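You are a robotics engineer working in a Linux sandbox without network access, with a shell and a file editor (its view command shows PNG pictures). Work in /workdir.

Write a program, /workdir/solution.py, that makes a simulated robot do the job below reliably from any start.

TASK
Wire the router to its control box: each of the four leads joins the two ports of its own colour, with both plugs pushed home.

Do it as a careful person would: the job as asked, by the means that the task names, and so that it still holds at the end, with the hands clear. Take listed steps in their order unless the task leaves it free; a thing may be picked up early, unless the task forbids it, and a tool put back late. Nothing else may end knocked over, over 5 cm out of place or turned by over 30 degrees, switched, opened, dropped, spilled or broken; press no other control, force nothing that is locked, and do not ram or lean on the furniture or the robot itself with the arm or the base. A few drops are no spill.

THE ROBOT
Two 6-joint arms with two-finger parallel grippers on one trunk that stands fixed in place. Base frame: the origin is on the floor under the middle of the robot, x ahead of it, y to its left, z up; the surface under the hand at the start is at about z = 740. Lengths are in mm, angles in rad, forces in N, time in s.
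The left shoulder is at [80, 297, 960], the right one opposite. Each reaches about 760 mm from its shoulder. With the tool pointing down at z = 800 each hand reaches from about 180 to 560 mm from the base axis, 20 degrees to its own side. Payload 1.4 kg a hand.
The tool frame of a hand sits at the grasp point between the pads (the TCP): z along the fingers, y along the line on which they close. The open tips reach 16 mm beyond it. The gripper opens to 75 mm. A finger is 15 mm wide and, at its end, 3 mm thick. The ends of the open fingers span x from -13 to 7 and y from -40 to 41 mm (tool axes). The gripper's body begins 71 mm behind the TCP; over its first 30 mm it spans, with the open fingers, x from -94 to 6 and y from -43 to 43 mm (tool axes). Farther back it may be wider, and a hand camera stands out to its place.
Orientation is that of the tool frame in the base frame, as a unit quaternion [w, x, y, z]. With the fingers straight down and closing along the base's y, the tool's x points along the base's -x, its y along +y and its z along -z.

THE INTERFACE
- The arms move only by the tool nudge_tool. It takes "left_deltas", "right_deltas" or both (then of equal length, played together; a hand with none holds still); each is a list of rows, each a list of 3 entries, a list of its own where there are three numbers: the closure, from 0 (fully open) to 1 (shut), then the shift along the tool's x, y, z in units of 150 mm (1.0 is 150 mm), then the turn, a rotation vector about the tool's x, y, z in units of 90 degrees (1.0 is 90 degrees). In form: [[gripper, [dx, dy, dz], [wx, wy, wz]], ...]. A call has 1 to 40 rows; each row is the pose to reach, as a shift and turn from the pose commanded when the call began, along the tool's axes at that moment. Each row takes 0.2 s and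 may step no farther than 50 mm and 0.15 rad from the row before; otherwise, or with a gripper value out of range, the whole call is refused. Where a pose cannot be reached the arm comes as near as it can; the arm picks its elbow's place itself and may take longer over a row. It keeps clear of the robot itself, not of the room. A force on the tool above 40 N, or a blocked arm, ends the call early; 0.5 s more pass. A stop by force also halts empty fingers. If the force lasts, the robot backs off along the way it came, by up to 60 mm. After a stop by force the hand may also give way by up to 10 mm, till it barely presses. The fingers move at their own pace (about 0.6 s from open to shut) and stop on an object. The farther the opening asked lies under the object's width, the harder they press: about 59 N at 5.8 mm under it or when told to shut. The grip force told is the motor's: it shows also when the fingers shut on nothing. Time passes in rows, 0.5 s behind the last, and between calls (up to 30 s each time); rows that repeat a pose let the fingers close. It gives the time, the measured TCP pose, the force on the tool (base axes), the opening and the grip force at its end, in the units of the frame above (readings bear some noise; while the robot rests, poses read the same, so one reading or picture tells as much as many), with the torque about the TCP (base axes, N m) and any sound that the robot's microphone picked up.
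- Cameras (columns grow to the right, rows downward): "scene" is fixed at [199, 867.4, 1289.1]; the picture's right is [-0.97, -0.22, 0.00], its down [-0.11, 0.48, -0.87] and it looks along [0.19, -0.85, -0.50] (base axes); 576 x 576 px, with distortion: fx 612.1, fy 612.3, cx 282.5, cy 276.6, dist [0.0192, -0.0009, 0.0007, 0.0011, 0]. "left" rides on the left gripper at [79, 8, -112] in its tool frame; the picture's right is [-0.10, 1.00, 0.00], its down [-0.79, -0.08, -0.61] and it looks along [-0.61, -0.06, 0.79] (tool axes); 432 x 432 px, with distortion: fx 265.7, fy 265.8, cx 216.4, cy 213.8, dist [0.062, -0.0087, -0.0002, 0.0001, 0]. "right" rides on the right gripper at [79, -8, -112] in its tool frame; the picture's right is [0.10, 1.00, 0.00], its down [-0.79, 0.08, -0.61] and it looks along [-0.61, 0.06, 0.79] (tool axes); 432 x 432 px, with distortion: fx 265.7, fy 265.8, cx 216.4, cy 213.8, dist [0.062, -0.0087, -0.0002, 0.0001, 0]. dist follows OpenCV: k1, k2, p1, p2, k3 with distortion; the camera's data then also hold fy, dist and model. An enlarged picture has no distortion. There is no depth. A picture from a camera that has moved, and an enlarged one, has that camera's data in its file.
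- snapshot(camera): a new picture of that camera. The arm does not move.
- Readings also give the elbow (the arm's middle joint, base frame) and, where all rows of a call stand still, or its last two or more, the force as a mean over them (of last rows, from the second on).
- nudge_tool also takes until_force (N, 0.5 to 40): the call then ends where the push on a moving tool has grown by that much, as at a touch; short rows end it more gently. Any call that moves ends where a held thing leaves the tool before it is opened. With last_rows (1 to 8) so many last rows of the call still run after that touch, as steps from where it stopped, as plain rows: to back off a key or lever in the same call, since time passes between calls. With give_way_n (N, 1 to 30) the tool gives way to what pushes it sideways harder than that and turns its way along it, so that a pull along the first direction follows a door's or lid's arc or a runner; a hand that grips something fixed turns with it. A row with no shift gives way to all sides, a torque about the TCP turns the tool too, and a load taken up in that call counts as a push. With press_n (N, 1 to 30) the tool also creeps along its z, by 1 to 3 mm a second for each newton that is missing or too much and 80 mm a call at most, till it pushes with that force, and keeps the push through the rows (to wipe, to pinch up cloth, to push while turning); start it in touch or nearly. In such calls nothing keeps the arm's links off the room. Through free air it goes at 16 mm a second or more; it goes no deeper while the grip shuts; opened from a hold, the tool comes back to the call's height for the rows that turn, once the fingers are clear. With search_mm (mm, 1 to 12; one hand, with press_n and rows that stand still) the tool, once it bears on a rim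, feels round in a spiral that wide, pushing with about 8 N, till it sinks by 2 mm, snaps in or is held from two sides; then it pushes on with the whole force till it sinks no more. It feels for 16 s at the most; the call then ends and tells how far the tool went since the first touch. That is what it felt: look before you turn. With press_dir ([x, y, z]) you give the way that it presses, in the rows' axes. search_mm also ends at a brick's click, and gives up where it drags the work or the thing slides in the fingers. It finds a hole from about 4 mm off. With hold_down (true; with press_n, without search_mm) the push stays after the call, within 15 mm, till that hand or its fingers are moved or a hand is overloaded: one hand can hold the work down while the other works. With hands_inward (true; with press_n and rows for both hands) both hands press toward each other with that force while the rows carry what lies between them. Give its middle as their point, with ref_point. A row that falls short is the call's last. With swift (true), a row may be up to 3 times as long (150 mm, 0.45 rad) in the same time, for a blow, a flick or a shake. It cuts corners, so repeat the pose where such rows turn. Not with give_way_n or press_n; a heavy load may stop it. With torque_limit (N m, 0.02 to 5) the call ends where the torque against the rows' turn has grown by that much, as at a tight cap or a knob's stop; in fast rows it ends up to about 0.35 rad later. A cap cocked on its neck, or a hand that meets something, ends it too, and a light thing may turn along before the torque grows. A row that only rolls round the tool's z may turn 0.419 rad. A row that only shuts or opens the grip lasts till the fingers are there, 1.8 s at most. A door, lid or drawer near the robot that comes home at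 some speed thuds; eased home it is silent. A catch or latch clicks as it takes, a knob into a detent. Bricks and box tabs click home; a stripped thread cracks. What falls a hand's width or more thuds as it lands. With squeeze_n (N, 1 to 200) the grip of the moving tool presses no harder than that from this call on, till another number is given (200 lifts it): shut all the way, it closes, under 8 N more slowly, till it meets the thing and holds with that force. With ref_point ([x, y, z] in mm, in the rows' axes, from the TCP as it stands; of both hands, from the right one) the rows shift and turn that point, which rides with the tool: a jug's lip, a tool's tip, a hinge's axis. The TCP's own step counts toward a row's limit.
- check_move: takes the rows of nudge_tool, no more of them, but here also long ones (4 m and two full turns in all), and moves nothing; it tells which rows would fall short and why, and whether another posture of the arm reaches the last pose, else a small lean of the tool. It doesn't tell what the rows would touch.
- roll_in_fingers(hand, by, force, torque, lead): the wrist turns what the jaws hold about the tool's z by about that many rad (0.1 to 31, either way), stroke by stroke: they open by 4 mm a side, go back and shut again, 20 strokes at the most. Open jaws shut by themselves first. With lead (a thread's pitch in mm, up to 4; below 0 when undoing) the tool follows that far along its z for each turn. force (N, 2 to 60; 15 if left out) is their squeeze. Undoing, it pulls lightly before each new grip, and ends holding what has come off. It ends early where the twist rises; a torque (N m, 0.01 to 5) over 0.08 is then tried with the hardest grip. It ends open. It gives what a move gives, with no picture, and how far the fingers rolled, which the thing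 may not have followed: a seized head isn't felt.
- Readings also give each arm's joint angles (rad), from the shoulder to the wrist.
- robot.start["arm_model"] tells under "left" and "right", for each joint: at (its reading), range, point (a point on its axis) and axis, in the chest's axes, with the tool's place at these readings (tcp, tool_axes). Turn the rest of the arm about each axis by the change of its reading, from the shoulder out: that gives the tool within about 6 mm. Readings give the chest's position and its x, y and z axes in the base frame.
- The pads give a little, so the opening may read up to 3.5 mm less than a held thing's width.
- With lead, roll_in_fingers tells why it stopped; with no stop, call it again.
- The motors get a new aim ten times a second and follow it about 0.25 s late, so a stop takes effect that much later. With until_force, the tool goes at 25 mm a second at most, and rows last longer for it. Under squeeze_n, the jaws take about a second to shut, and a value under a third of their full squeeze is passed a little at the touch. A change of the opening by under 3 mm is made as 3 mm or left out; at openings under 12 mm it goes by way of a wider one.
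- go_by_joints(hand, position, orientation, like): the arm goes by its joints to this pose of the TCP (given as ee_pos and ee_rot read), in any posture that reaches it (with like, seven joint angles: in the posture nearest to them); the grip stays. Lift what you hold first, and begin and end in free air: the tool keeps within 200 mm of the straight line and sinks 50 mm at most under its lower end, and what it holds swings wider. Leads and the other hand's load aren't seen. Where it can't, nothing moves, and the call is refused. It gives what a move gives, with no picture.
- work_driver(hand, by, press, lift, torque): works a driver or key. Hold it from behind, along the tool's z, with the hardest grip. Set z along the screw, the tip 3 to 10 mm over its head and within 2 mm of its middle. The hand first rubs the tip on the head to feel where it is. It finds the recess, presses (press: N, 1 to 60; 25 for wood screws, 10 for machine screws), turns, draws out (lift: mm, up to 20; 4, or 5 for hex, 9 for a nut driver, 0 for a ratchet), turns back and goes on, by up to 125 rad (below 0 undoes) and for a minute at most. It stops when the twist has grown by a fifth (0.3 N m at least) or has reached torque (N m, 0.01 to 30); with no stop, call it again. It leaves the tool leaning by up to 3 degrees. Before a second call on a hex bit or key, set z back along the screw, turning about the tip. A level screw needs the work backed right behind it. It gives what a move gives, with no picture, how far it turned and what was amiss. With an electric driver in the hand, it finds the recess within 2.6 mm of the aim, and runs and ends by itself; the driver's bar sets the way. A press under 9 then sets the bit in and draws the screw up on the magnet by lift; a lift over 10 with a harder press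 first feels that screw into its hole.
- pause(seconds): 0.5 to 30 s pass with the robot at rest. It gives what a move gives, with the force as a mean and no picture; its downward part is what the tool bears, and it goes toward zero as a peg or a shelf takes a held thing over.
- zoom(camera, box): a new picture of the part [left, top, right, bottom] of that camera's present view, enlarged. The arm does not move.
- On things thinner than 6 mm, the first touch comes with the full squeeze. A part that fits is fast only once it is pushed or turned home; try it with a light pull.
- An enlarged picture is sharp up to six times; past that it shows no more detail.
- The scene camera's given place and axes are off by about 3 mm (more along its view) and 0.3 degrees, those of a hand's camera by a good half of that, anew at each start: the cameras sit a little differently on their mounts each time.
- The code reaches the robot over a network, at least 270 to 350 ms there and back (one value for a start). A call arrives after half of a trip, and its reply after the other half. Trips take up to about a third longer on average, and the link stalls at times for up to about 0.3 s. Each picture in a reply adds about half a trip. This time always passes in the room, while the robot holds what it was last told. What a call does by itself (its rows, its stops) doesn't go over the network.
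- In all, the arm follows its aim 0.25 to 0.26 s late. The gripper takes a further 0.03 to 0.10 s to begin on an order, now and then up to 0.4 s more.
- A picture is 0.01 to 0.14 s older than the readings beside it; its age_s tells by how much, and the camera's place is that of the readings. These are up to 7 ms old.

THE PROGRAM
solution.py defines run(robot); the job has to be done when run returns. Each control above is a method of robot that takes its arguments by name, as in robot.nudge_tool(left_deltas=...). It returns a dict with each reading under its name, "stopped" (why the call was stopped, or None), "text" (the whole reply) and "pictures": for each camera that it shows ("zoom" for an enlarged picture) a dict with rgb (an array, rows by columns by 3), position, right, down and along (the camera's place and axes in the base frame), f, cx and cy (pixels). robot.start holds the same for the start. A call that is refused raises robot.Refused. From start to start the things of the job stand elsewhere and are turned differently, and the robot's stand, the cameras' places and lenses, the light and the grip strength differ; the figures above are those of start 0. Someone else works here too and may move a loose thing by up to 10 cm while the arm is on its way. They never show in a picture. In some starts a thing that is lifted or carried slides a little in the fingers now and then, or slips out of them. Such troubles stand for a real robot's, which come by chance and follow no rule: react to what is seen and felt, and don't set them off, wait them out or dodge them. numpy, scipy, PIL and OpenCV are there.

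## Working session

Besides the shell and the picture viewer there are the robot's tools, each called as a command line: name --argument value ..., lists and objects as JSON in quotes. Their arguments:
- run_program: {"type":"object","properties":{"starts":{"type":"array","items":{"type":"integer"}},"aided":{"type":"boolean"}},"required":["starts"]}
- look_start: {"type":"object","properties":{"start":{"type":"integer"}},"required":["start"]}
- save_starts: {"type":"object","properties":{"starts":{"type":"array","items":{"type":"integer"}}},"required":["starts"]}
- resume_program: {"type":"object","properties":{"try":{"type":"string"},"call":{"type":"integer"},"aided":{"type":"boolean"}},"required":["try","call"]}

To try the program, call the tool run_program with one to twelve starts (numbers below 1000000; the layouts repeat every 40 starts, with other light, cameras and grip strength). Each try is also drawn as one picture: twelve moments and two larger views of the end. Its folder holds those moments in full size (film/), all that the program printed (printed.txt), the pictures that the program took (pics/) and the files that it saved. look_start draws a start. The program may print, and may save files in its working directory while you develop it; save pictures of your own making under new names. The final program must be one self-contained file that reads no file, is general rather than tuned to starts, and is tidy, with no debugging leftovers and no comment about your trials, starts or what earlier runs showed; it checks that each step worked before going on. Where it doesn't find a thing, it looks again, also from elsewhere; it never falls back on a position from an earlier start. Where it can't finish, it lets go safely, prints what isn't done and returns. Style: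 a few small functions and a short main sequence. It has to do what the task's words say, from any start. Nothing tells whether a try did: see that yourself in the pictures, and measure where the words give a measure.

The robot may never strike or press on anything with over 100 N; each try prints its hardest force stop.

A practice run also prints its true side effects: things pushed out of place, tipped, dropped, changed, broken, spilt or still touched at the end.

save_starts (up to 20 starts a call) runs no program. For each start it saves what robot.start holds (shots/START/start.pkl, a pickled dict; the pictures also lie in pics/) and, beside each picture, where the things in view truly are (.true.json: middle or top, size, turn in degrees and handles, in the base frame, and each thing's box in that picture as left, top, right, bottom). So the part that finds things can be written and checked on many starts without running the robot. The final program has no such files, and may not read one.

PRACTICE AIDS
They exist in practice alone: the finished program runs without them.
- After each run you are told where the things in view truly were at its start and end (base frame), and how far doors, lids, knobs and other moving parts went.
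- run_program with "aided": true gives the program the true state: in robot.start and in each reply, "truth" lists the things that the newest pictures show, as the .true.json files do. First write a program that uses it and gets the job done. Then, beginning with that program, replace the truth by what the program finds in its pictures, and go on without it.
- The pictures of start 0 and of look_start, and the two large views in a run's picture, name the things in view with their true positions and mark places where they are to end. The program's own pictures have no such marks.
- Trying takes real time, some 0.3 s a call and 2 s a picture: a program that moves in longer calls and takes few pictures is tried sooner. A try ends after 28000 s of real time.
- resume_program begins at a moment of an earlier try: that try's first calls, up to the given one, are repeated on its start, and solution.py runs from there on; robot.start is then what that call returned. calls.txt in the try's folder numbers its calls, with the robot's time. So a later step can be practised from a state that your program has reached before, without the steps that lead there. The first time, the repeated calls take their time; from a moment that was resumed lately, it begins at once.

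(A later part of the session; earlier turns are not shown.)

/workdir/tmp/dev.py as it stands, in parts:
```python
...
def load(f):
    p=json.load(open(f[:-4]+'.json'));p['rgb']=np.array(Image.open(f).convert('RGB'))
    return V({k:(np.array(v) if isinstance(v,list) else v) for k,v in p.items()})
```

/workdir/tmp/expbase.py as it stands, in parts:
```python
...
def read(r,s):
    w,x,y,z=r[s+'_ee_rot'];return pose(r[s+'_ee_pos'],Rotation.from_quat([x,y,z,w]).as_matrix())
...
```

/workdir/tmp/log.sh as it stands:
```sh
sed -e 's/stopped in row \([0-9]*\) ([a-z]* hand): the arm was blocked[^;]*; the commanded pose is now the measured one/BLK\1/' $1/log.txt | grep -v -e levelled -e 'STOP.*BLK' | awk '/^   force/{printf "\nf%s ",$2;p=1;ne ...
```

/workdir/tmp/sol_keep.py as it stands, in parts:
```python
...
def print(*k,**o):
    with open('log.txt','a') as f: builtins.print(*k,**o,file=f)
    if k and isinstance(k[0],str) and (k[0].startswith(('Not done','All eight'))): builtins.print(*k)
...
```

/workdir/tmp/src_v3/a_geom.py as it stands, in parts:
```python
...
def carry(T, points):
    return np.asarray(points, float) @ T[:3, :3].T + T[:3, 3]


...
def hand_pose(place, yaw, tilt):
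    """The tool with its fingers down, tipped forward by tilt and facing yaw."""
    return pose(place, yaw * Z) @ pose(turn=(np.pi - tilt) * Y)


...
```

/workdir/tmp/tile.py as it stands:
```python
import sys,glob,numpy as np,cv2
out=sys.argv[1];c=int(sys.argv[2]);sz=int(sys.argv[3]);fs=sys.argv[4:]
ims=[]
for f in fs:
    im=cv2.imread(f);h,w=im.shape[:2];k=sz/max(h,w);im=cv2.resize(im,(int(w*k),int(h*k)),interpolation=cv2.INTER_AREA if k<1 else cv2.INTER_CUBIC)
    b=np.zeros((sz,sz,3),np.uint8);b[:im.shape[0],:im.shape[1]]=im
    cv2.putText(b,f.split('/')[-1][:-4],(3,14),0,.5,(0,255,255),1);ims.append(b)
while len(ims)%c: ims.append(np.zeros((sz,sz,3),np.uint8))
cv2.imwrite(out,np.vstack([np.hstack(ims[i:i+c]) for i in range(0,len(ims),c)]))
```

run_program --starts '[19]'

```text
start 19: the program ran to its end; ended at 38 s after 104 calls; force stops 0; side effects: none; picture: runs/022_start19/film.png
truly, at the start (base frame, mm): yellow lead middle [285.0, 71.0, 743.0]; yellow plug middle [294.0, 331.0, 748.0], turned -2.0 degrees; yellow plug middle [277.0, -188.0, 748.0], turned 178.0 degrees; red lead middle [348.0, 118.0, 743.0]; red plug middle [342.0, 378.0, 748.0], turned 1.0 degrees; red plug middle [354.0, -142.0, 748.0], turned -179.0 degrees; green lead middle [387.0, 94.0, 743.0]; green plug middle [388.0, 356.0, 748.0], turned 0.0 degrees; green plug middle [388.0, -168.0, 748.0], turned -180.0 degrees; blue lead middle [430.0, 52.0, 743.0]; blue plug middle [432.0, 314.0, 748.0], turned 0.0 degrees; blue plug middle [430.0, -209.0, 748.0], turned 180.0 degrees; short divider middle [430.0, -279.0, 789.0], turned 0.0 degrees; short divider middle [430.0, -325.0, 789.0], turned 0.0 degrees; side slat middle [410.0, -380.0, 763.0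], turned 0.0 degrees; side slat middle [410.0, -418.0, 763.0], turned 0.0 degrees
truly, at the end (base frame, mm): yellow lead middle [285.0, 71.0, 743.0]; yellow plug middle [294.0, 331.0, 748.0], turned -2.0 degrees; yellow plug middle [277.0, -188.0, 748.0], turned 178.0 degrees; red lead middle [348.0, 118.0, 743.0]; red plug middle [342.0, 378.0, 748.0], turned 1.0 degrees; red plug middle [354.0, -142.0, 748.0], turned -179.0 degrees; green lead middle [387.0, 94.0, 743.0]; green plug middle [388.0, 356.0, 748.0], turned 0.0 degrees; green plug middle [388.0, -168.0, 748.0], turned -180.0 degrees; blue lead middle [430.0, 52.0, 743.0]; blue plug middle [432.0, 314.0, 748.0], turned 0.0 degrees; blue plug middle [430.0, -209.0, 748.0], turned 180.0 degrees; short divider middle [430.0, -279.0, 789.0], turned 0.0 degrees; short divider middle [430.0, -325.0, 789.0], turned 0.0 degrees; side slat middle [410.0, -380.0, 763.0], turned 0.0 degrees; side slat middle [410.0, -418.0, 763.0], turned 0.0 degrees
```

```bash
cd /workdir && cat > tmp/b1.py <<'EOF'
import json,re,sys
exec(open('src/a_geom.py').read())
np.set_printoptions(precision=0,suppress=True,linewidth=200)
out=json.load(open('runs/022_start19/out.json'))
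xs=np.arange(360,200,-5.)
for side,z,y,yaw,t in out:
    m=re.search(r'\(row (\d+): ([^;]*)',t)
    if not m: print(side,z,y,yaw,t[:60]); continue
    k=int(m.group(1)); 
    s=-1 if side=='left' else 1
    x=xs[k-2] if k>1 else 999
    T=hand_pose((x,y*s,z),np.radians(yaw*s),np.radians(32))
    cam=carry(T,[79,-8*s,-112]); wr=carry(T,[0,0,-200])
    print(side,z,y,yaw,'x',x,m.group(2)[:40],cam,round(np.hypot(*cam[:2])),wr,round(np.hypot(*wr[:2])))
EOF
python3 tmp/b1.py
```

```text
right 760 -200 -90 x 999 joint 6 at its end (1 is at the shoulder [991. -74. 813.] 994 [999. -94. 930.] 1003
right 760 -200 -70 x 230.0 the arm would meet the robot's body [179. -84. 813.] 198 [ 194. -100.  930.] 218
right 760 -200 -50 x 270.0 the arm would meet the robot's body [ 183. -108.  813.] 212 [ 202. -119.  930.] 234
right 760 -200 -30 x 300.0 the arm would meet the robot's body [ 187. -144.  813.] 236 [ 208. -147.  930.] 255
right 760 -200 -10 x 310.0 the arm would meet the robot's body [ 184. -186.  813.] 262 [ 206. -182.  930.] 274
right 760 -200 10 x 310.0 the arm would meet the robot's body [ 187. -230.  813.] 296 [ 206. -218.  930.] 300
right 760 -200 30 x 290.0 the arm would meet the robot's body [ 185. -270.  813.] 327 [ 198. -253.  930.] 321
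right 760 -200 50 x 255.0 the arm would meet the robot's body [ 180. -302.  813.] 351 [ 187. -281.  930.] 338
right 760 -150 -90 x 999 joint 6 at its end (1 is at the shoulder [991. -24. 813.] 991 [999. -44. 930.] 1000
right 760 -150 -70 x 270.0 joint 6 at its end (1 is at the shoulder [219. -34. 813.] 222 [234. -50. 930.] 239
right 760 -150 -50 x 270.0 the arm would meet the robot's body [183. -58. 813.] 192 [202. -69. 930.] 213
right 760 -150 -30 x 300.0 the arm would meet the robot's body [187. -94. 813.] 209 [208. -97. 930.] 230
right 760 -150 -10 x 310.0 the arm would meet the robot's body [ 184. -136.  813.] 229 [ 206. -132.  930.] 244
right 760 -150 10 x 305.0 the arm would meet the robot's body [ 182. -180.  813.] 256 [ 201. -168.  930.] 262
right 760 -150 30 x 290.0 the arm would meet the robot's body [ 185. -220.  813.] 287 [ 198. -203.  930.] 284
right 760 -150 50 x 255.0 the arm would meet the robot's body [ 180. -252.  813.] 310 [ 187. -231.  930.] 297
right 760 -100 -90 x 999 joint 6 at its end (1 is at the shoulder [991.  26. 813.] 991 [999.   6. 930.] 999
right 760 -100 -70 x 320.0 joint 6 at its end (1 is at the shoulder [269.  16. 813.] 270 [284.  -0. 930.] 284
right 760 -100 -50 x 270.0 the arm would meet the robot's body [183.  -8. 813.] 183 [202. -19. 930.] 203
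right 760 -100 -30 x 300.0 the arm would meet the robot's body [187. -44. 813.] 192 [208. -47. 930.] 213
right 760 -100 -10 x 310.0 the arm would meet the robot's body [184. -86. 813.] 203 [206. -82. 930.] 221
right 760 -100 10 x 310.0 the arm would meet the robot's body [ 187. -130.  813.] 228 [ 206. -118.  930.] 237
right 760 -100 30 x 290.0 the arm would meet the robot's body [ 185. -170.  813.] 251 [ 198. -153.  930.] 250
right 760 -100 50 x 255.0 the arm would meet the robot's body [ 180. -202.  813.] 270 [ 187. -181.  930.] 260
right 760 -50 -90 x 999 joint 6 at its end (1 is at the shoulder [991.  76. 813.] 994 [999.  56. 930.] 1001
right 760 -50 -70 x 360.0 joint 6 at its end (1 is at the shoulder [309.  66. 813.] 316 [324.  50. 930.] 328
right 760 -50 -50 x 270.0 the arm would meet the robot's body [183.  42. 813.] 187 [202.  31. 930.] 204
right 760 -50 -30 x 300.0 the arm would meet the robot's body [187.   6. 813.] 187 [208.   3. 930.] 208
right 760 -50 -10 x 310.0 the arm would meet the robot's body [184. -36. 813.] 188 [206. -32. 930.] 208
right 760 -50 10 x 310.0 the arm would meet the robot's body [187. -80. 813.] 203 [206. -68. 930.] 217
right 760 -50 30 x 290.0 the arm would meet the robot's body [ 185. -120.  813.] 220 [ 198. -103.  930.] 223
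right 760 -50 50 x 255.0 the arm would meet the robot's body [ 180. -152.  813.] 235 [ 187. -131.  930.] 228
right 760 0 -90 x 999 joint 6 at its end (1 is at the shoulder [991. 126. 813.] 999 [999. 106. 930.] 1005
right 760 0 -70 x 360.0 joint 6 at its end (1 is at the shoulder [309. 116. 813.] 330 [324. 100. 930.] 339
right 760 0 -50 x 270.0 the arm would meet the robot's body [183.  92. 813.] 204 [202.  81. 930.] 218
right 760 0 -30 x 300.0 the arm would meet the robot's body [187.  56. 813.] 195 [208.  53. 930.] 215
right 760 0 -10 x 310.0 the arm would meet the robot's body [184.  14. 813.] 185 [206.  18. 930.] 206
right 760 0 10 x 310.0 the arm would meet the robot's body [187. -30. 813.] 189 [206. -18. 930.] 206
right 760 0 30 x 290.0 the arm would meet the robot's body [185. -70. 813.] 197 [198. -53. 930.] 205
right 760 0 50 x 255.0 the arm would meet the robot's body [ 180. -102.  813.] 207 [187. -81. 930.] 204
right 760 50 -90 x 999 joint 6 at its end (1 is at the shoulder [991. 176. 813.] 1007 [999. 156. 930.] 1011
right 760 50 -70 x 360.0 joint 6 at its end (1 is at the shoulder [309. 166. 813.] 351 [324. 150. 930.] 357
right 760 50 -50 x 345.0 the arm would meet the other arm [258. 142. 813.] 294 [277. 131. 930.] 306
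right 760 50 -30 x 300.0 the arm would meet the robot's body [187. 106. 813.] 215 [208. 103. 930.] 232
right 760 50 -10 x 310.0 the arm would meet the robot's body [184.  64. 813.] 195 [206.  68. 930.] 217
right 760 50 10 x 310.0 the arm would meet the robot's body [187.  20. 813.] 188 [206.  32. 930.] 208
right 760 50 30 x 290.0 the arm would meet the robot's body [185. -20. 813.] 186 [198.  -3. 930.] 198
right 760 50 50 x 255.0 the arm would meet the robot's body [180. -52. 813.] 187 [187. -31. 930.] 189
right 830 -200 -50 x 215.0 the arm would meet the robot's body [ 128. -108.  883.] 167 [ 147. -119. 1000.] 189
right 830 -200 -10 x 210.0 the arm would meet the robot's body [  84. -186.  883.] 204 [ 106. -182. 1000.] 210
right 830 -200 30 x 230.0 the arm would meet the robot's body [ 125. -270.  883.] 297 [ 138. -253. 1000.] 288
right 830 -150 -50 x 215.0 the arm would meet the robot's body [128. -58. 883.] 140 [ 147.  -69. 1000.] 162
right 830 -150 -10 every row is in reach
right 830 -150 30 x 225.0 the arm would meet the robot's body [ 120. -220.  883.] 250 [ 133. -203. 1000.] 243
right 830 -100 -50 x 215.0 the arm would meet the robot's body [128.  -8. 883.] 128 [ 147.  -19. 1000.] 148
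right 830 -100 -10 every row is in reach
right 830 -100 30 x 210.0 the arm would meet the robot's body [ 105. -170.  883.] 200 [ 118. -153. 1000.] 193
right 830 -50 -50 x 225.0 joint 6 at its end (1 is at the shoulder [138.  42. 883.] 144 [ 157.   31. 1000.] 160
right 830 -50 -10 every row is in reach
right 830 -50 30 x 210.0 the arm would meet the robot's body [ 105. -120.  883.] 159 [ 118. -103. 1000.] 157
right 830 0 -50 x 245.0 joint 6 at its end (1 is at the shoulder [158.  92. 883.] 182 [ 177.   81. 1000.] 195
right 830 0 -10 every row is in reach
right 830 0 30 x 210.0 the arm would meet the robot's body [105. -70. 883.] 126 [ 118.  -53. 1000.] 130
right 830 50 -50 x 360.0 the arm would meet the other arm [273. 142. 883.] 307 [ 292.  131. 1000.] 320
right 830 50 -10 x 350.0 the arm would meet the other arm [224.  64. 883.] 233 [ 246.   68. 1000.] 255
right 830 50 30 x 205.0 the arm would meet the robot's body [100. -20. 883.] 102 [ 113.   -3. 1000.] 113
right 900 -200 -50 every row is in reach
right 900 -200 -10 every row is in reach
right 900 -200 30 x 250.0 the arm would meet the robot's body [ 145. -270.  953.] 306 [ 158. -253. 1070.] 298
right 900 -150 -50 every row is in reach
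right 900 -150 -10 every row is in reach
right 900 -150 30 x 215.0 the arm would meet the robot's body [ 110. -220.  953.] 246 [ 123. -203. 1070.] 237
right 900 -100 -50 every row is in reach
right 900 -100 -10 every row is in reach
right 900 -100 30 every row is in reach
right 900 -50 -50 x 225.0 joint 6 at its end (1 is at the shoulder [138.  42. 953.] 144 [ 157.   31. 1070.] 160
right 900 -50 -10 every row is in reach
right 900 -50 30 every row is in reach
right 900 0 -50 x 360.0 the arm would meet the other arm [273.  92. 953.] 288 [ 292.   81. 1070.] 303
right 900 0 -10 every row is in reach
right 900 0 30 every row is in reach
right 900 50 -50 x 360.0 the arm would meet the other arm [273. 142. 953.] 307 [ 292.  131. 1070.] 320
right 900 50 -10 x 360.0 the arm would meet the other arm [234.  64. 953.] 243 [ 256.   68. 1070.] 265
right 900 50 30 x 335.0 the arm would meet the other arm [230. -20. 953.] 230 [ 243.   -3. 1070.] 243
left 760 -200 -50 x 270.0 the arm would meet the robot's body [183. 108. 813.] 212 [202. 119. 930.] 234
left 760 -200 -10 x 310.0 the arm would meet the robot's body [184. 186. 813.] 262 [206. 182. 930.] 274
left 760 -200 30 x 290.0 the arm would meet the robot's body [185. 270. 813.] 327 [198. 253. 930.] 321
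left 760 -150 -50 x 270.0 the arm would meet the robot's body [183.  58. 813.] 192 [202.  69. 930.] 213
left 760 -150 -10 x 310.0 the arm would meet the robot's body [184. 136. 813.] 229 [206. 132. 930.] 244
left 760 -150 30 x 290.0 the arm would meet the robot's body [185. 220. 813.] 287 [198. 203. 930.] 284
left 760 -100 -50 x 270.0 the arm would meet the robot's body [183.   8. 813.] 183 [202.  19. 930.] 203
left 760 -100 -10 x 310.0 the arm would meet the robot's body [184.  86. 813.] 203 [206.  82. 930.] 221
left 760 -100 30 x 290.0 the arm would meet the robot's body [185. 170. 813.] 251 [198. 153. 930.] 250
left 760 -50 -50 x 350.0 the arm would meet the other arm [263. -42. 813.] 266 [282. -31. 930.] 284
left 760 -50 -10 x 310.0 the arm would meet the robot's body [184.  36. 813.] 188 [206.  32. 930.] 208
left 760 -50 30 x 290.0 the arm would meet the robot's body [185. 120. 813.] 220 [198. 103. 930.] 223
left 760 0 -50 x 360.0 the arm would meet the other arm [273. -92. 813.] 288 [292. -81. 930.] 303
left 760 0 -10 x 360.0 the arm would meet the other arm [234. -14. 813.] 235 [256. -18. 930.] 256
left 760 0 30 x 290.0 the arm would meet the robot's body [185.  70. 813.] 197 [198.  53. 930.] 205
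left 760 50 -50 x 360.0 the arm would meet the other arm [ 273. -142.  813.] 307 [ 292. -131.  930.] 320
left 760 50 -10 x 360.0 the arm would meet the other arm [234. -64. 813.] 243 [256. -68. 930.] 265
left 760 50 30 x 360.0 the arm would meet the other arm [255.  20. 813.] 255 [268.   3. 930.] 268
```

```bash
cd /workdir && sh tmp/log.sh runs/020_start22 | awk '/===== blue left/{c++} c==1' | head -40; echo ...; sh tmp/log.sh runs/020_start22 | grep -n 'blue [0-9.]* ' | grep 'panel blue' | cut -c1-150 | head -20; sh tmp/log.sh runs/020_start22 | awk '/===== blue left/{c++} c==2||c==3' | head -60
```

```text
===== blue left 7
[4] panel blue 1.0 (541.9 302.0 785.0 | 0.0 -0.1 0.2)
[5] plug blue 1.0 (507.0 -90.3 742.3 | -0.6 -0.9 -88.7)
[6] plug blue 0.96 (484.0 471.5 742.9 | 1.9 -0.6 92.8)
[7] plug blue 0.23 (600.2 673.6 751.2 | 0.1 -0.5 -31.1)
costs {'left': 1, 'right': 'x'}
[8] plug blue 0.64 (479.2 469.7 748.5 | -4.6 -2.4 93.3)
way 1.0 (0.0 0.0 0.3 | 0.0 0.0 0.0) 33 True
[9] plug blue 0.99 (480.0 473.1 744.0 | -1.3 1.8 92.8)
[10] plug blue 0.99 (479.2 473.7 744.2 | -1.3 1.8 92.8)
59s l down 17 [ 0.3 -2.   0.  -1.  -0.5 -0.4] F [-8. -2.  2.] w 33.3  
60s l down 9 [-0.3  0.2  0.8 -1.4 -0.7 -0.8] F [-8. -1.  2.] w 33.3  
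62s l down 0 [-0.2 -0.7  0.2 -2.  -0.9 -1.3] F [-8. -2.  3.] w 33.3  
64s l shut F [-5. -1.  2.] w 17.0  
[11] held 0.72 (-0.6 0.4 -0.2 | 0.2 -1.0 0.3)
[12] [13] held 0.8 (-0.8 0.6 -0.2 | 0.4 -1.0 0.8)
[14] 80s l tip (-21.0 -5.0 -4.7 | -0.5 0.8 -0.8) 0.35 F [-0.  1.  3.] w 17.0  
[15] 82s l tip (-11.7 -1.0 -0.3 | 0.5 -1.3 0.8) 0.35 F [-0.  1.  3.] w 17.0  
[16] 84s l tip (-7.8 -0.3 1.0 | 0.9 -2.2 0.7) 0.38 F [-1.  1.  3.] w 17.0  
[17] 87s l tip (-2.2 0.1 1.9 | 0.9 -1.0 0.2) 0.41 F [-7. -1.  2.] w 17.0  
[18] 89s l tip (-1.7 0.0 0.2 | 0.9 -0.6 0.3) 0.40 F [-7. -0.  0.] w 17.0  
[19] 91s l tip (2.6 0.5 -0.3 | 0.8 -0.3 0.2) 0.42 F [-7. -0.  1.] w 17.0  
f10 [20] 95s l tip (8.5 0.4 -0.3 | 0.7 -0.5 0.2) 0.44 F [-16.  -1.  -1.] w 17.0  
f19 [21] 98s l tip (14.3 0.4 -0.4 | 0.5 -0.2 0.2) 0.47 F [-28.  -1.  -1.] w 17.0  snap
===== blue right 7
[22] panel red 1.0 (540.5 -46.7 785.0 | 0.0 0.8 -3.6)
[23] plug blue 1.0 (499.1 -69.0 744.2 | -2.4 -0.3 -69.9)
costs {'left': 11, 'right': 9}
[24] plug blue 1.0 (495.5 -52.2 742.2 | -0.4 0.3 -70.0)
way 9.0 (-0.1 2.1 0.3 | 0.0 0.0 7.5) 36 True
[25] plug blue 0.99 (496.6 -50.5 744.0 | -0.5 1.1 -69.8)
[26] plug blue 0.98 (496.2 -50.8 744.2 | -0.4 1.2 -69.7)
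132s r down 17 [-0.2 -0.2  0.4  0.3 -0.   0.1] F [1. 2. 2.] w 36.0  
134s r down 9 [-0.2 -0.7 -2.2  0.1 -0.1  0.1] F [1. 1. 2.] w 36.0  
135s r down 0 [ 0.7  0.7  0.4  0.5 -0.5  0.1] F [-1.  1.  3.] w 36.0  
138s r shut F [-2. -1.  3.] w 17.0  
[27] held 0.68 (-0.2 0.2 1.0 | 0.1 -0.2 -0.4)
[28] [29] held 0.61 (-0.5 0.2 1.1 | 0.1 0.0 -0.4)
[30] 154s r tip (-26.8 -0.5 -7.7 | -0.5 1.1 -0.1) 0.39 F [-1.  1.  2.] w 17.0  
[31] 156s r tip (-12.4 1.0 1.3 | 0.4 -0.6 -0.0) 0.46 F [-8. -6.  1.] w 17.0  
...
2:[1] panel blue 1.0 (538.1 297.5 785.0 | 0.0 0.4 -0.2)
4:[3] panel blue 1.0 (541.5 299.4 785.0 | -0.0 -0.1 -0.1)
6:[4] panel blue 1.0 (541.9 302.0 785.0 | 0.0 -0.1 0.2)
52:[38] blue 0.45 -0.5; panel blue 0.97 (541.8 299.0 785.0 | -0.0 -0.2 -0.0)
107:[80] green 0.44 0.4; blue 0.17 6.8; panel blue 0.95 (541.8 299.2 785.0 | -0.0 -0.2 -0.3)
165:[126] red 0.53 -0.6; green 0.43 0.2; blue 0.18 7.2; panel blue 0.92 (541.4 301.0 785.0 | -0.0 -0.1 0.0)
262:[209] yellow 0.64 -0.3; red 0.57 -0.5; green 0.45 0.3; blue 0.79 9.1; panel blue 0.9 (541.7 299.4 785.0 | -0.0 0.0 -0.1)
266:[211] yellow 0.66 -0.3; red 0.61 -0.5; green 0.44 0.3; blue 0.80 9.1; panel blue 0.9 (541.0 298.8 785.0 | -0.0 -0.1 -0.2)
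270:[217] yellow 0.62 -0.1; red 0.57 -0.6; green 0.44 0.3; blue 0.79 9.3; panel blue 0.9 (541.6 300.0 785.0 | 0.0 -0.1 0.0)
274:[223] yellow 0.69 0.0; red 0.59 -0.5; green 0.46 0.5; blue 0.75 9.6; panel blue 0.9 (541.4 299.5 785.0 | 0.0 -0.1 -0.0)
278:[229] yellow 0.65 0.1; red 0.57 -0.5; green 0.43 0.3; blue 0.79 9.3; panel blue 0.9 (541.6 299.0 785.0 | 0.0 -0.1 -0.2)
282:[235] yellow 0.66 -0.0; red 0.57 -0.6; green 0.42 0.3; blue 0.79 9.5; panel blue 0.9 (541.3 299.7 785.0 | 0.0 -0.1 -0.1)
285:[241] yellow 0.66 0.0; red 0.59 -0.6; green 0.43 0.2; blue 0.79 9.4; panel blue 0.9 (541.4 299.1 785.0 | 0.0 -0.1 -0.0)
288:[243] yellow 0.68 -0.2; red 0.62 -0.5; green 0.46 0.6; blue 0.77 9.4; panel blue 0.9 (541.5 299.7 785.0 | -0.0 -0.1 -0.1)
292:[249] yellow 0.63 -0.0; red 0.56 -0.6; green 0.46 0.6; blue 0.80 9.4; panel blue 0.9 (541.6 300.1 785.0 | -0.0 -0.1 -0.1)
297:[255] yellow 0.62 -0.2; red 0.62 -0.3; green 0.43 0.3; blue 0.80 9.6; panel blue 0.9 (541.8 299.7 785.0 | -0.0 -0.1 -0.1)
301:[261] yellow 0.62 -0.1; red 0.58 -0.5; green 0.46 0.4; blue 0.77 9.5; panel blue 0.9 (541.6 298.9 785.0 | 0.0 -0.1 -0.1)
305:[267] yellow 0.60 -0.4; red 0.55 -0.5; green 0.46 0.5; blue 0.80 9.5; panel blue 0.9 (541.6 299.9 785.0 | 0.0 -0.1 -0.0)
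308:[273] yellow 0.66 -0.1; red 0.60 -0.5; green 0.45 0.4; blue 0.78 9.4; panel blue 0.9 (541.3 299.8 785.0 | 0.0 -0.1 -0.1)
===== blue left 7
[211] yellow 0.66 -0.3; red 0.61 -0.5; green 0.44 0.3; blue 0.80 9.1; panel blue 0.9 (541.0 298.8 785.0 | -0.0 -0.1 -0.2)
[212] [213] [214] [215] [216] held 0.56 (2.6 0.6 -1.8 | -0.3 -6.7 1.1)
blue plug, left box: the plug sits badly in the fingers
===== blue left 7
[217] yellow 0.62 -0.1; red 0.57 -0.6; green 0.44 0.3; blue 0.79 9.3; panel blue 0.9 (541.6 300.0 785.0 | 0.0 -0.1 0.0)
[218] [219] [220] [221] [222] held 0.62 (3.1 0.6 -0.4 | 0.0 -6.9 0.9)
blue plug, left box: the plug sits badly in the fingers
```

```bash
cd /workdir && sh tmp/log.sh runs/020_start23 | awk '/===== blue left/{c++} c==3' | head -40; echo ...; sh tmp/log.sh runs/020_start23 | grep -n 'blue [0-9.]* ' | grep 'panel blue' | cut -c1-150 | head -20; sh tmp/log.sh runs/020_start23 | awk '/===== blue left/{c++} c>=4' | head -70
```

```text
===== blue left 10
[14] panel blue 1.0 (486.0 192.1 785.0 | 0.0 0.3 -0.2)
[15] plug blue 0.96 (425.1 281.3 745.6 | -1.1 1.7 77.1)
costs {'left': 1, 'right': 'x'}
[16] plug blue 1.0 (430.1 282.8 745.6 | -2.5 3.9 77.6)
way 1.0 (0.0 0.0 0.3 | 0.0 0.0 0.0) 33 True
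[17] plug blue 1.0 (430.8 286.5 749.4 | -3.3 3.9 77.2)
[18] plug blue 0.98 (430.1 287.2 749.6 | -3.5 3.5 77.1)
153s l down 17 [ 0.5  0.8  0.  -0.2 -0.7 -0. ] F [-1. -0.  3.] w 33.3  
154s l down 9 [ 1.2  0.2  0.2 -0.2 -0.2 -0.1] F [-0.  1.  3.] w 33.3  
156s l down 0 [ 0.8  0.1 -0.7 -0.2 -0.1 -0. ] F [0. 1. 3.] w 33.3  
158s l shut F [0. 0. 4.] w 16.7  
[19] held 0.55 (-3.9 0.1 1.3 | -0.3 -5.4 -0.6)
[20] [21] held 0.62 (-3.6 0.8 -1.0 | -0.2 -0.5 1.2)
[22] [23] held 0.74 (-4.5 0.8 -0.8 | 0.2 0.4 0.7)
173s l tip (-14.1 -4.0 -1.1 | 0.4 0.7 -0.2) 0.39 F [-6. -1.  2.] w 16.7  
[24] 177s l tip (-7.1 -2.1 0.5 | 0.3 -0.1 -0.1) 0.45 F [-6. -1.  1.] w 16.7  
[25] 179s l tip (-4.0 0.7 -0.3 | 0.3 -0.2 0.3) 0.46 F [-5. -1.  2.] w 16.7  
[26] 182s l tip (-1.8 -0.4 1.1 | -0.2 -0.4 0.0) 0.48 F [-6. -1.  2.] w 16.7  
[27] 184s l tip (-1.8 -0.4 -0.8 | -0.2 -0.2 0.1) 0.47 F [-6. -0.  2.] w 16.7  
[28] 187s l tip (1.5 -0.6 1.3 | -0.2 -0.6 0.0) 0.50 F [-6. -2.  2.] w 16.7  
[29] 189s l tip (1.6 -0.3 -0.2 | -0.1 -0.5 -0.3) 0.49 F [-6. -2.  2.] w 16.7  
f8 [30] 192s l tip (7.5 0.1 -0.6 | -0.1 -0.9 -0.1) 0.51 F [-12.   0.  -1.] w 16.7  
f10 [31] 195s l tip (8.8 0.1 -0.7 | -0.1 0.2 -0.2) 0.51 F [-18.  -1.   0.] w 16.7  
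f19 [32] 199s l tip (13.0 0.1 -0.6 | -0.4 0.0 0.3) 0.51 F [ 0. -2. -1.] w 16.7 BLK8 snap
===== blue right 7
[33] panel red 1.0 (488.6 -117.0 785.0 | 0.0 0.5 1.2)
[34] plug blue 0.95 (445.2 -145.3 745.3 | 1.2 -0.8 -62.0)
costs {'left': 11, 'right': 1}
[35] plug blue 0.94 (440.8 -146.5 749.5 | -0.4 0.0 -61.6)
way 1.0 (0.0 0.0 0.3 | 0.0 0.0 0.0) 33 True
[36] plug blue 0.94 (442.0 -145.1 749.6 | -0.9 0.8 -61.3)
[37] plug blue 0.93 (442.2 -144.7 749.6 | -0.7 0.7 -61.3)
234s r down 17 [ 1.9 -0.2 -0.7 -0.2 -0.1  0.3] F [ 1. -1.  2.] w 32.6  
235s r down 9 [-0.2  1.4  0.   0.4 -0.2 -0.1] F [0. 2. 4.] w 32.6  
237s r down 0 [-1.3  0.4 -0.2  0.1 -0.3 -0.1] F [0. 1. 3.] w 32.6  
239s r shut F [-1. -0.  2.] w 16.7  
[38] held 0.59 (-2.0 -1.3 -0.4 | 0.1 0.3 -0.3)
[39] [40] held 0.68 (-1.5 -1.3 -0.7 | 0.2 0.3 -0.4)
[41] 254s r tip (-22.9 -1.4 -3.5 | -0.5 0.6 -0.0) 0.45 F [-1.  1.  3.] w 16.7  
...
2:[1] panel blue 1.0 (483.0 189.8 785.0 | 0.0 0.7 -0.2)
4:[3] panel blue 1.0 (487.1 193.0 785.0 | 0.0 0.1 -0.2)
6:[4] panel blue 1.0 (486.6 195.2 785.0 | -0.0 0.3 0.1)
20:[9] panel blue 1.0 (486.5 192.9 785.0 | -0.0 0.2 -0.1)
34:[14] panel blue 1.0 (486.0 192.1 785.0 | 0.0 0.3 -0.2)
82:[50] blue 0.48 0.6; panel blue 0.97 (486.4 193.3 785.0 | 0.0 0.1 -0.1)
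134:[90] green 0.43 -0.6; blue 0.39 1.3; panel blue 0.95 (487.0 192.8 785.0 | 0.0 0.0 -0.2)
184:[128] red 0.61 -0.6; green 0.35 -0.5; blue 0.47 1.3; panel blue 0.92 (486.1 195.4 785.0 | 0.0 0.3 0.1)
232:[165] yellow 0.67 -0.6; red 0.62 -0.5; green 0.37 -0.2; blue 0.59 1.3; panel blue 0.89 (486.7 193.7 785.0 | -0.0 0.4 -0.1)
235:[167] yellow 0.64 -0.5; red 0.62 -0.4; green 0.34 -0.1; blue 0.61 1.3; panel blue 0.89 (486.4 193.3 785.0 | 0.0 0.5 -0.0)
236:[168] yellow 0.65 -0.6; red 0.63 -0.4; green 0.33 -0.2; blue 0.58 1.3; panel blue 0.89 (486.4 193.5 785.0 | 0.0 0.5 -0.1)
241:[170] yellow 0.66 -0.6; red 0.63 -0.5; green 0.37 -0.3; blue 0.61 1.3; panel blue 0.9 (486.5 193.5 785.0 | 0.0 0.3 -0.1)
242:[171] yellow 0.67 -0.6; red 0.62 -0.4; green 0.37 -0.4; blue 0.58 1.3; panel blue 0.89 (486.4 195.3 785.0 | 0.0 0.5 0.2)
===== blue left 7
[167] yellow 0.64 -0.5; red 0.62 -0.4; green 0.34 -0.1; blue 0.61 1.3; panel blue 0.89 (486.4 193.3 785.0 | 0.0 0.5 -0.0)
[168] yellow 0.65 -0.6; red 0.63 -0.4; green 0.33 -0.2; blue 0.58 1.3; panel blue 0.89 (486.4 193.5 785.0 | 0.0 0.5 -0.1)
812s r SYNC moved [ 2.6  2.3  1.3  0.2 -0.1 -0.3] [ -1.6  10.7 -17.9  -3.8   8.5   4.4] F [-3. -4. -5.] w 75.1  
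[169] yellow 0.61 -0.2; red 0.60 -0.0; green 0.54 0.1; blue 0.58 -0.2; panel red 0.88 (488.2 -116.7 785.0 | 0.0 0.8 1.2)
===== blue left 7
824s l SYNC moved [ 2.4 -1.2  2.2 -0.2 -0.4  0.1] [  4.6   9.5 -16.9  -8.4   6.8   2.1] F [-3.  4. -4.] w 75.1  
[170] yellow 0.66 -0.6; red 0.63 -0.5; green 0.37 -0.3; blue 0.61 1.3; panel blue 0.9 (486.5 193.5 785.0 | 0.0 0.3 -0.1)
[171] yellow 0.67 -0.6; red 0.62 -0.4; green 0.37 -0.4; blue 0.58 1.3; panel blue 0.89 (486.4 195.3 785.0 | 0.0 0.5 0.2)
[172] yellow 0.59 -0.3; red 0.61 -0.1; green 0.53 -0.2; blue 0.56 -0.2; panel red 0.88 (487.7 -116.2 785.0 | 0.0 0.6 1.3)
Not done: blue plug at the left box
```

```bash
cd /workdir && sh tmp/log.sh runs/020_start22 | sed -n 52,108p; python3 tmp/tile.py tmp/t.png 4 400 runs/020_start22/d{038,042,046,048,056,062,080,209}.jpg
```

```text
[38] blue 0.45 -0.5; panel blue 0.97 (541.8 299.0 785.0 | -0.0 -0.2 -0.0)
[39] plug green 0.86 (456.6 349.7 745.2 | 0.1 -0.4 82.5)
costs {'left': 1, 'right': 'x'}
[40] plug green 1.0 (451.2 346.9 739.7 | -0.5 0.7 83.2)
way 1.0 (0.0 0.0 0.3 | 0.0 0.0 0.0) 31 True
[41] plug green 1.0 (452.2 351.2 742.1 | -0.7 1.5 83.3)
[42] plug green 1.0 (452.1 352.5 742.7 | -0.7 1.6 83.3)
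213s l down 17 [ 1.5 -0.2  1.2  0.  -0.1 -0. ] F [ 0. -1.  3.] w 31.3  
214s l down 9 [-0.4  0.4 -1.2 -0.   0.   0.1] F [-0. -1.  3.] w 31.3  
216s l down 0 [-0.7 -2.2  1.5 -0.8 -0.1  0. ] F [-2. -1.  4.] w 31.3  
221s l shut F [0. 0. 4.] w 15.0  
[43] held 0.6 (-0.6 0.1 0.7 | -0.4 1.4 -0.5)
230s l SYNC moved [ 1.  -1.4  2.6 -0.4 -0.4 -0.2] [ 31.5 -49.5 -34.6 -23.1 -68.8   0.6] F [ 2.  6. -9.] w 15.0  
[44] [45] held 0.52 (-1.1 0.3 0.8 | -0.5 1.7 -0.1)
[46] 238s l tip (-36.2 0.4 -0.7 | -1.3 1.5 -7.0) 0.28 F [-6.  3.  1.] w 15.0  
[47] 240s l tip (-7.9 1.4 -1.8 | 1.4 -1.1 6.4) 0.38 F [-8.  3.  2.] w 15.0  
[48] 243s l tip (-3.4 -0.4 -0.8 | 0.9 -0.7 1.8) 0.42 F [-8.  1.  1.] w 15.0  
[49] 246s l tip (-1.6 -1.2 -0.5 | -0.1 -0.7 0.2) 0.43 F [-7.  2.  2.] w 15.0  
[50] 248s l tip (0.5 -0.5 1.3 | -0.2 -1.0 -0.1) 0.44 F [-7.  0.  2.] w 15.0  
[51] 251s l tip (1.1 -0.1 -0.9 | -0.2 -0.8 0.1) 0.43 F [-8.  1.  2.] w 15.0  
[52] 253s l tip (1.5 -0.1 -0.3 | -0.2 -0.8 -0.5) 0.44 F [-7.  1.  1.] w 15.0  
f8 [53] [54] held 0.5 (-1.1 0.2 0.8 | -0.6 1.8 -0.2)
256s l tip (5.7 0.3 -0.2 | -0.5 -1.1 -0.1) 0.44 F [-15.   1.   0.] w 15.0  
f10 [55] [56] held 0.5 (-1.1 0.3 0.9 | -0.4 1.6 -0.0)
260s l tip (8.9 0.3 0.1 | -0.2 -0.7 -0.2) 0.43 F [-20.   2.   1.] w 15.0  
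f19 [57] [58] held 0.51 (-1.1 0.3 0.9 | -0.2 1.7 -0.0)
264s l tip (14.2 0.3 -0.0 | -0.2 -0.1 0.0) 0.43 F [-1.  0.  1.] w 15.0 BLK7 snap
===== green right 7
[59] blue 0.43 -0.4; panel red 0.97 (540.6 -44.8 785.0 | -0.0 0.7 -3.5)
[60] plug green 1.0 (368.0 -211.3 747.8 | -0.3 0.0 -100.8)
costs {'left': 56, 'right': 24}
[61] plug green 1.0 (373.7 -200.9 744.0 | -0.7 0.5 -101.3)
way 24.0 (-1.2 6.1 0.3 | 0.0 0.0 22.5) 39 True
[62] plug green 1.0 (375.8 -199.8 744.5 | -0.4 0.5 -101.4)
[63] plug green 1.0 (375.2 -198.1 744.3 | -0.8 0.3 -101.2)
301s r down 17 [-1.5  2.   1.5 -0.1 -0.  -0.1] F [-0. -2.  2.] w 38.8  
302s r down 9 [-1.   1.2 -0.2 -0.1  0.  -0.2] F [-2. -1.  2.] w 38.8  
304s r down 0 [ 0.2  0.2 -0.4 -0.1 -0.1 -0.2] F [-3. -2.  3.] w 38.8  
306s r shut F [-1. -2.  3.] w 15.0  
[64] held 0.73 (0.2 0.6 0.1 | 1.1 0.1 0.5)
[65] [66] held 0.62 (-0.0 0.4 0.1 | 1.2 0.4 0.1)
[67] [68] held 0.6 (0.1 0.5 -0.1 | 1.2 0.8 0.2)
321s r tip (-26.2 2.8 -5.9 | -0.4 1.0 0.5) 0.34 F [-0.  1.  4.] w 15.0  
[69] 324s r tip (-15.7 -2.1 -2.5 | -0.2 -1.1 0.1) 0.35 F [0. 1. 4.] w 15.0  
[70] 327s r tip (-9.8 -1.0 -0.9 | 0.8 -1.8 0.4) 0.40 F [0. 1. 3.] w 15.0  
[71] 329s r tip (-5.9 0.3 0.6 | 1.5 -2.4 0.5) 0.44 F [1. 2. 2.] w 15.0  
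[72] 332s r tip (-4.8 0.8 0.8 | 1.4 -2.6 1.1) 0.44 F [-1.  0.  2.] w 15.0  
[73] 334s r tip (-9.4 -5.6 -9.5 | -0.1 0.1 0.5) 0.33 F [-8. -4.  2.] w 15.0  
[74] 336s r tip (-5.1 -1.5 -1.3 | 0.7 0.0 0.8) 0.41 F [-7. -4.  1.] w 15.0  
[75] 339s r tip (-3.2 -0.2 0.2 | 1.0 -0.1 0.3) 0.45 F [-7. -5.  1.] w 15.0  
[76] 341s r tip (1.2 -0.4 -0.3 | 0.7 0.3 0.0) 0.47 F [-8. -5.  1.] w 15.0  
f8 [77] 344s r tip (8.2 0.3 -0.3 | 0.8 -0.1 -0.2) 0.52 F [-15.  -4.   0.] w 15.0  
f10 [78] 346s r tip (8.9 0.3 -0.3 | 0.5 -0.3 0.3) 0.52 F [-12.   1.   1.] w 15.0  
f19 [79] 350s r tip (14.5 0.3 -0.3 | 1.0 -1.0 0.5) 0.53 F [-22.  -1.   1.] w 15.0  snap
===== red left 7
[80] green 0.44 0.4; blue 0.17 6.8; panel blue 0.95 (541.8 299.2 785.0 | -0.0 -0.2 -0.3)
[81] plug red 1.0 (398.7 437.6 746.5 | -0.4 -0.2 90.3)
```

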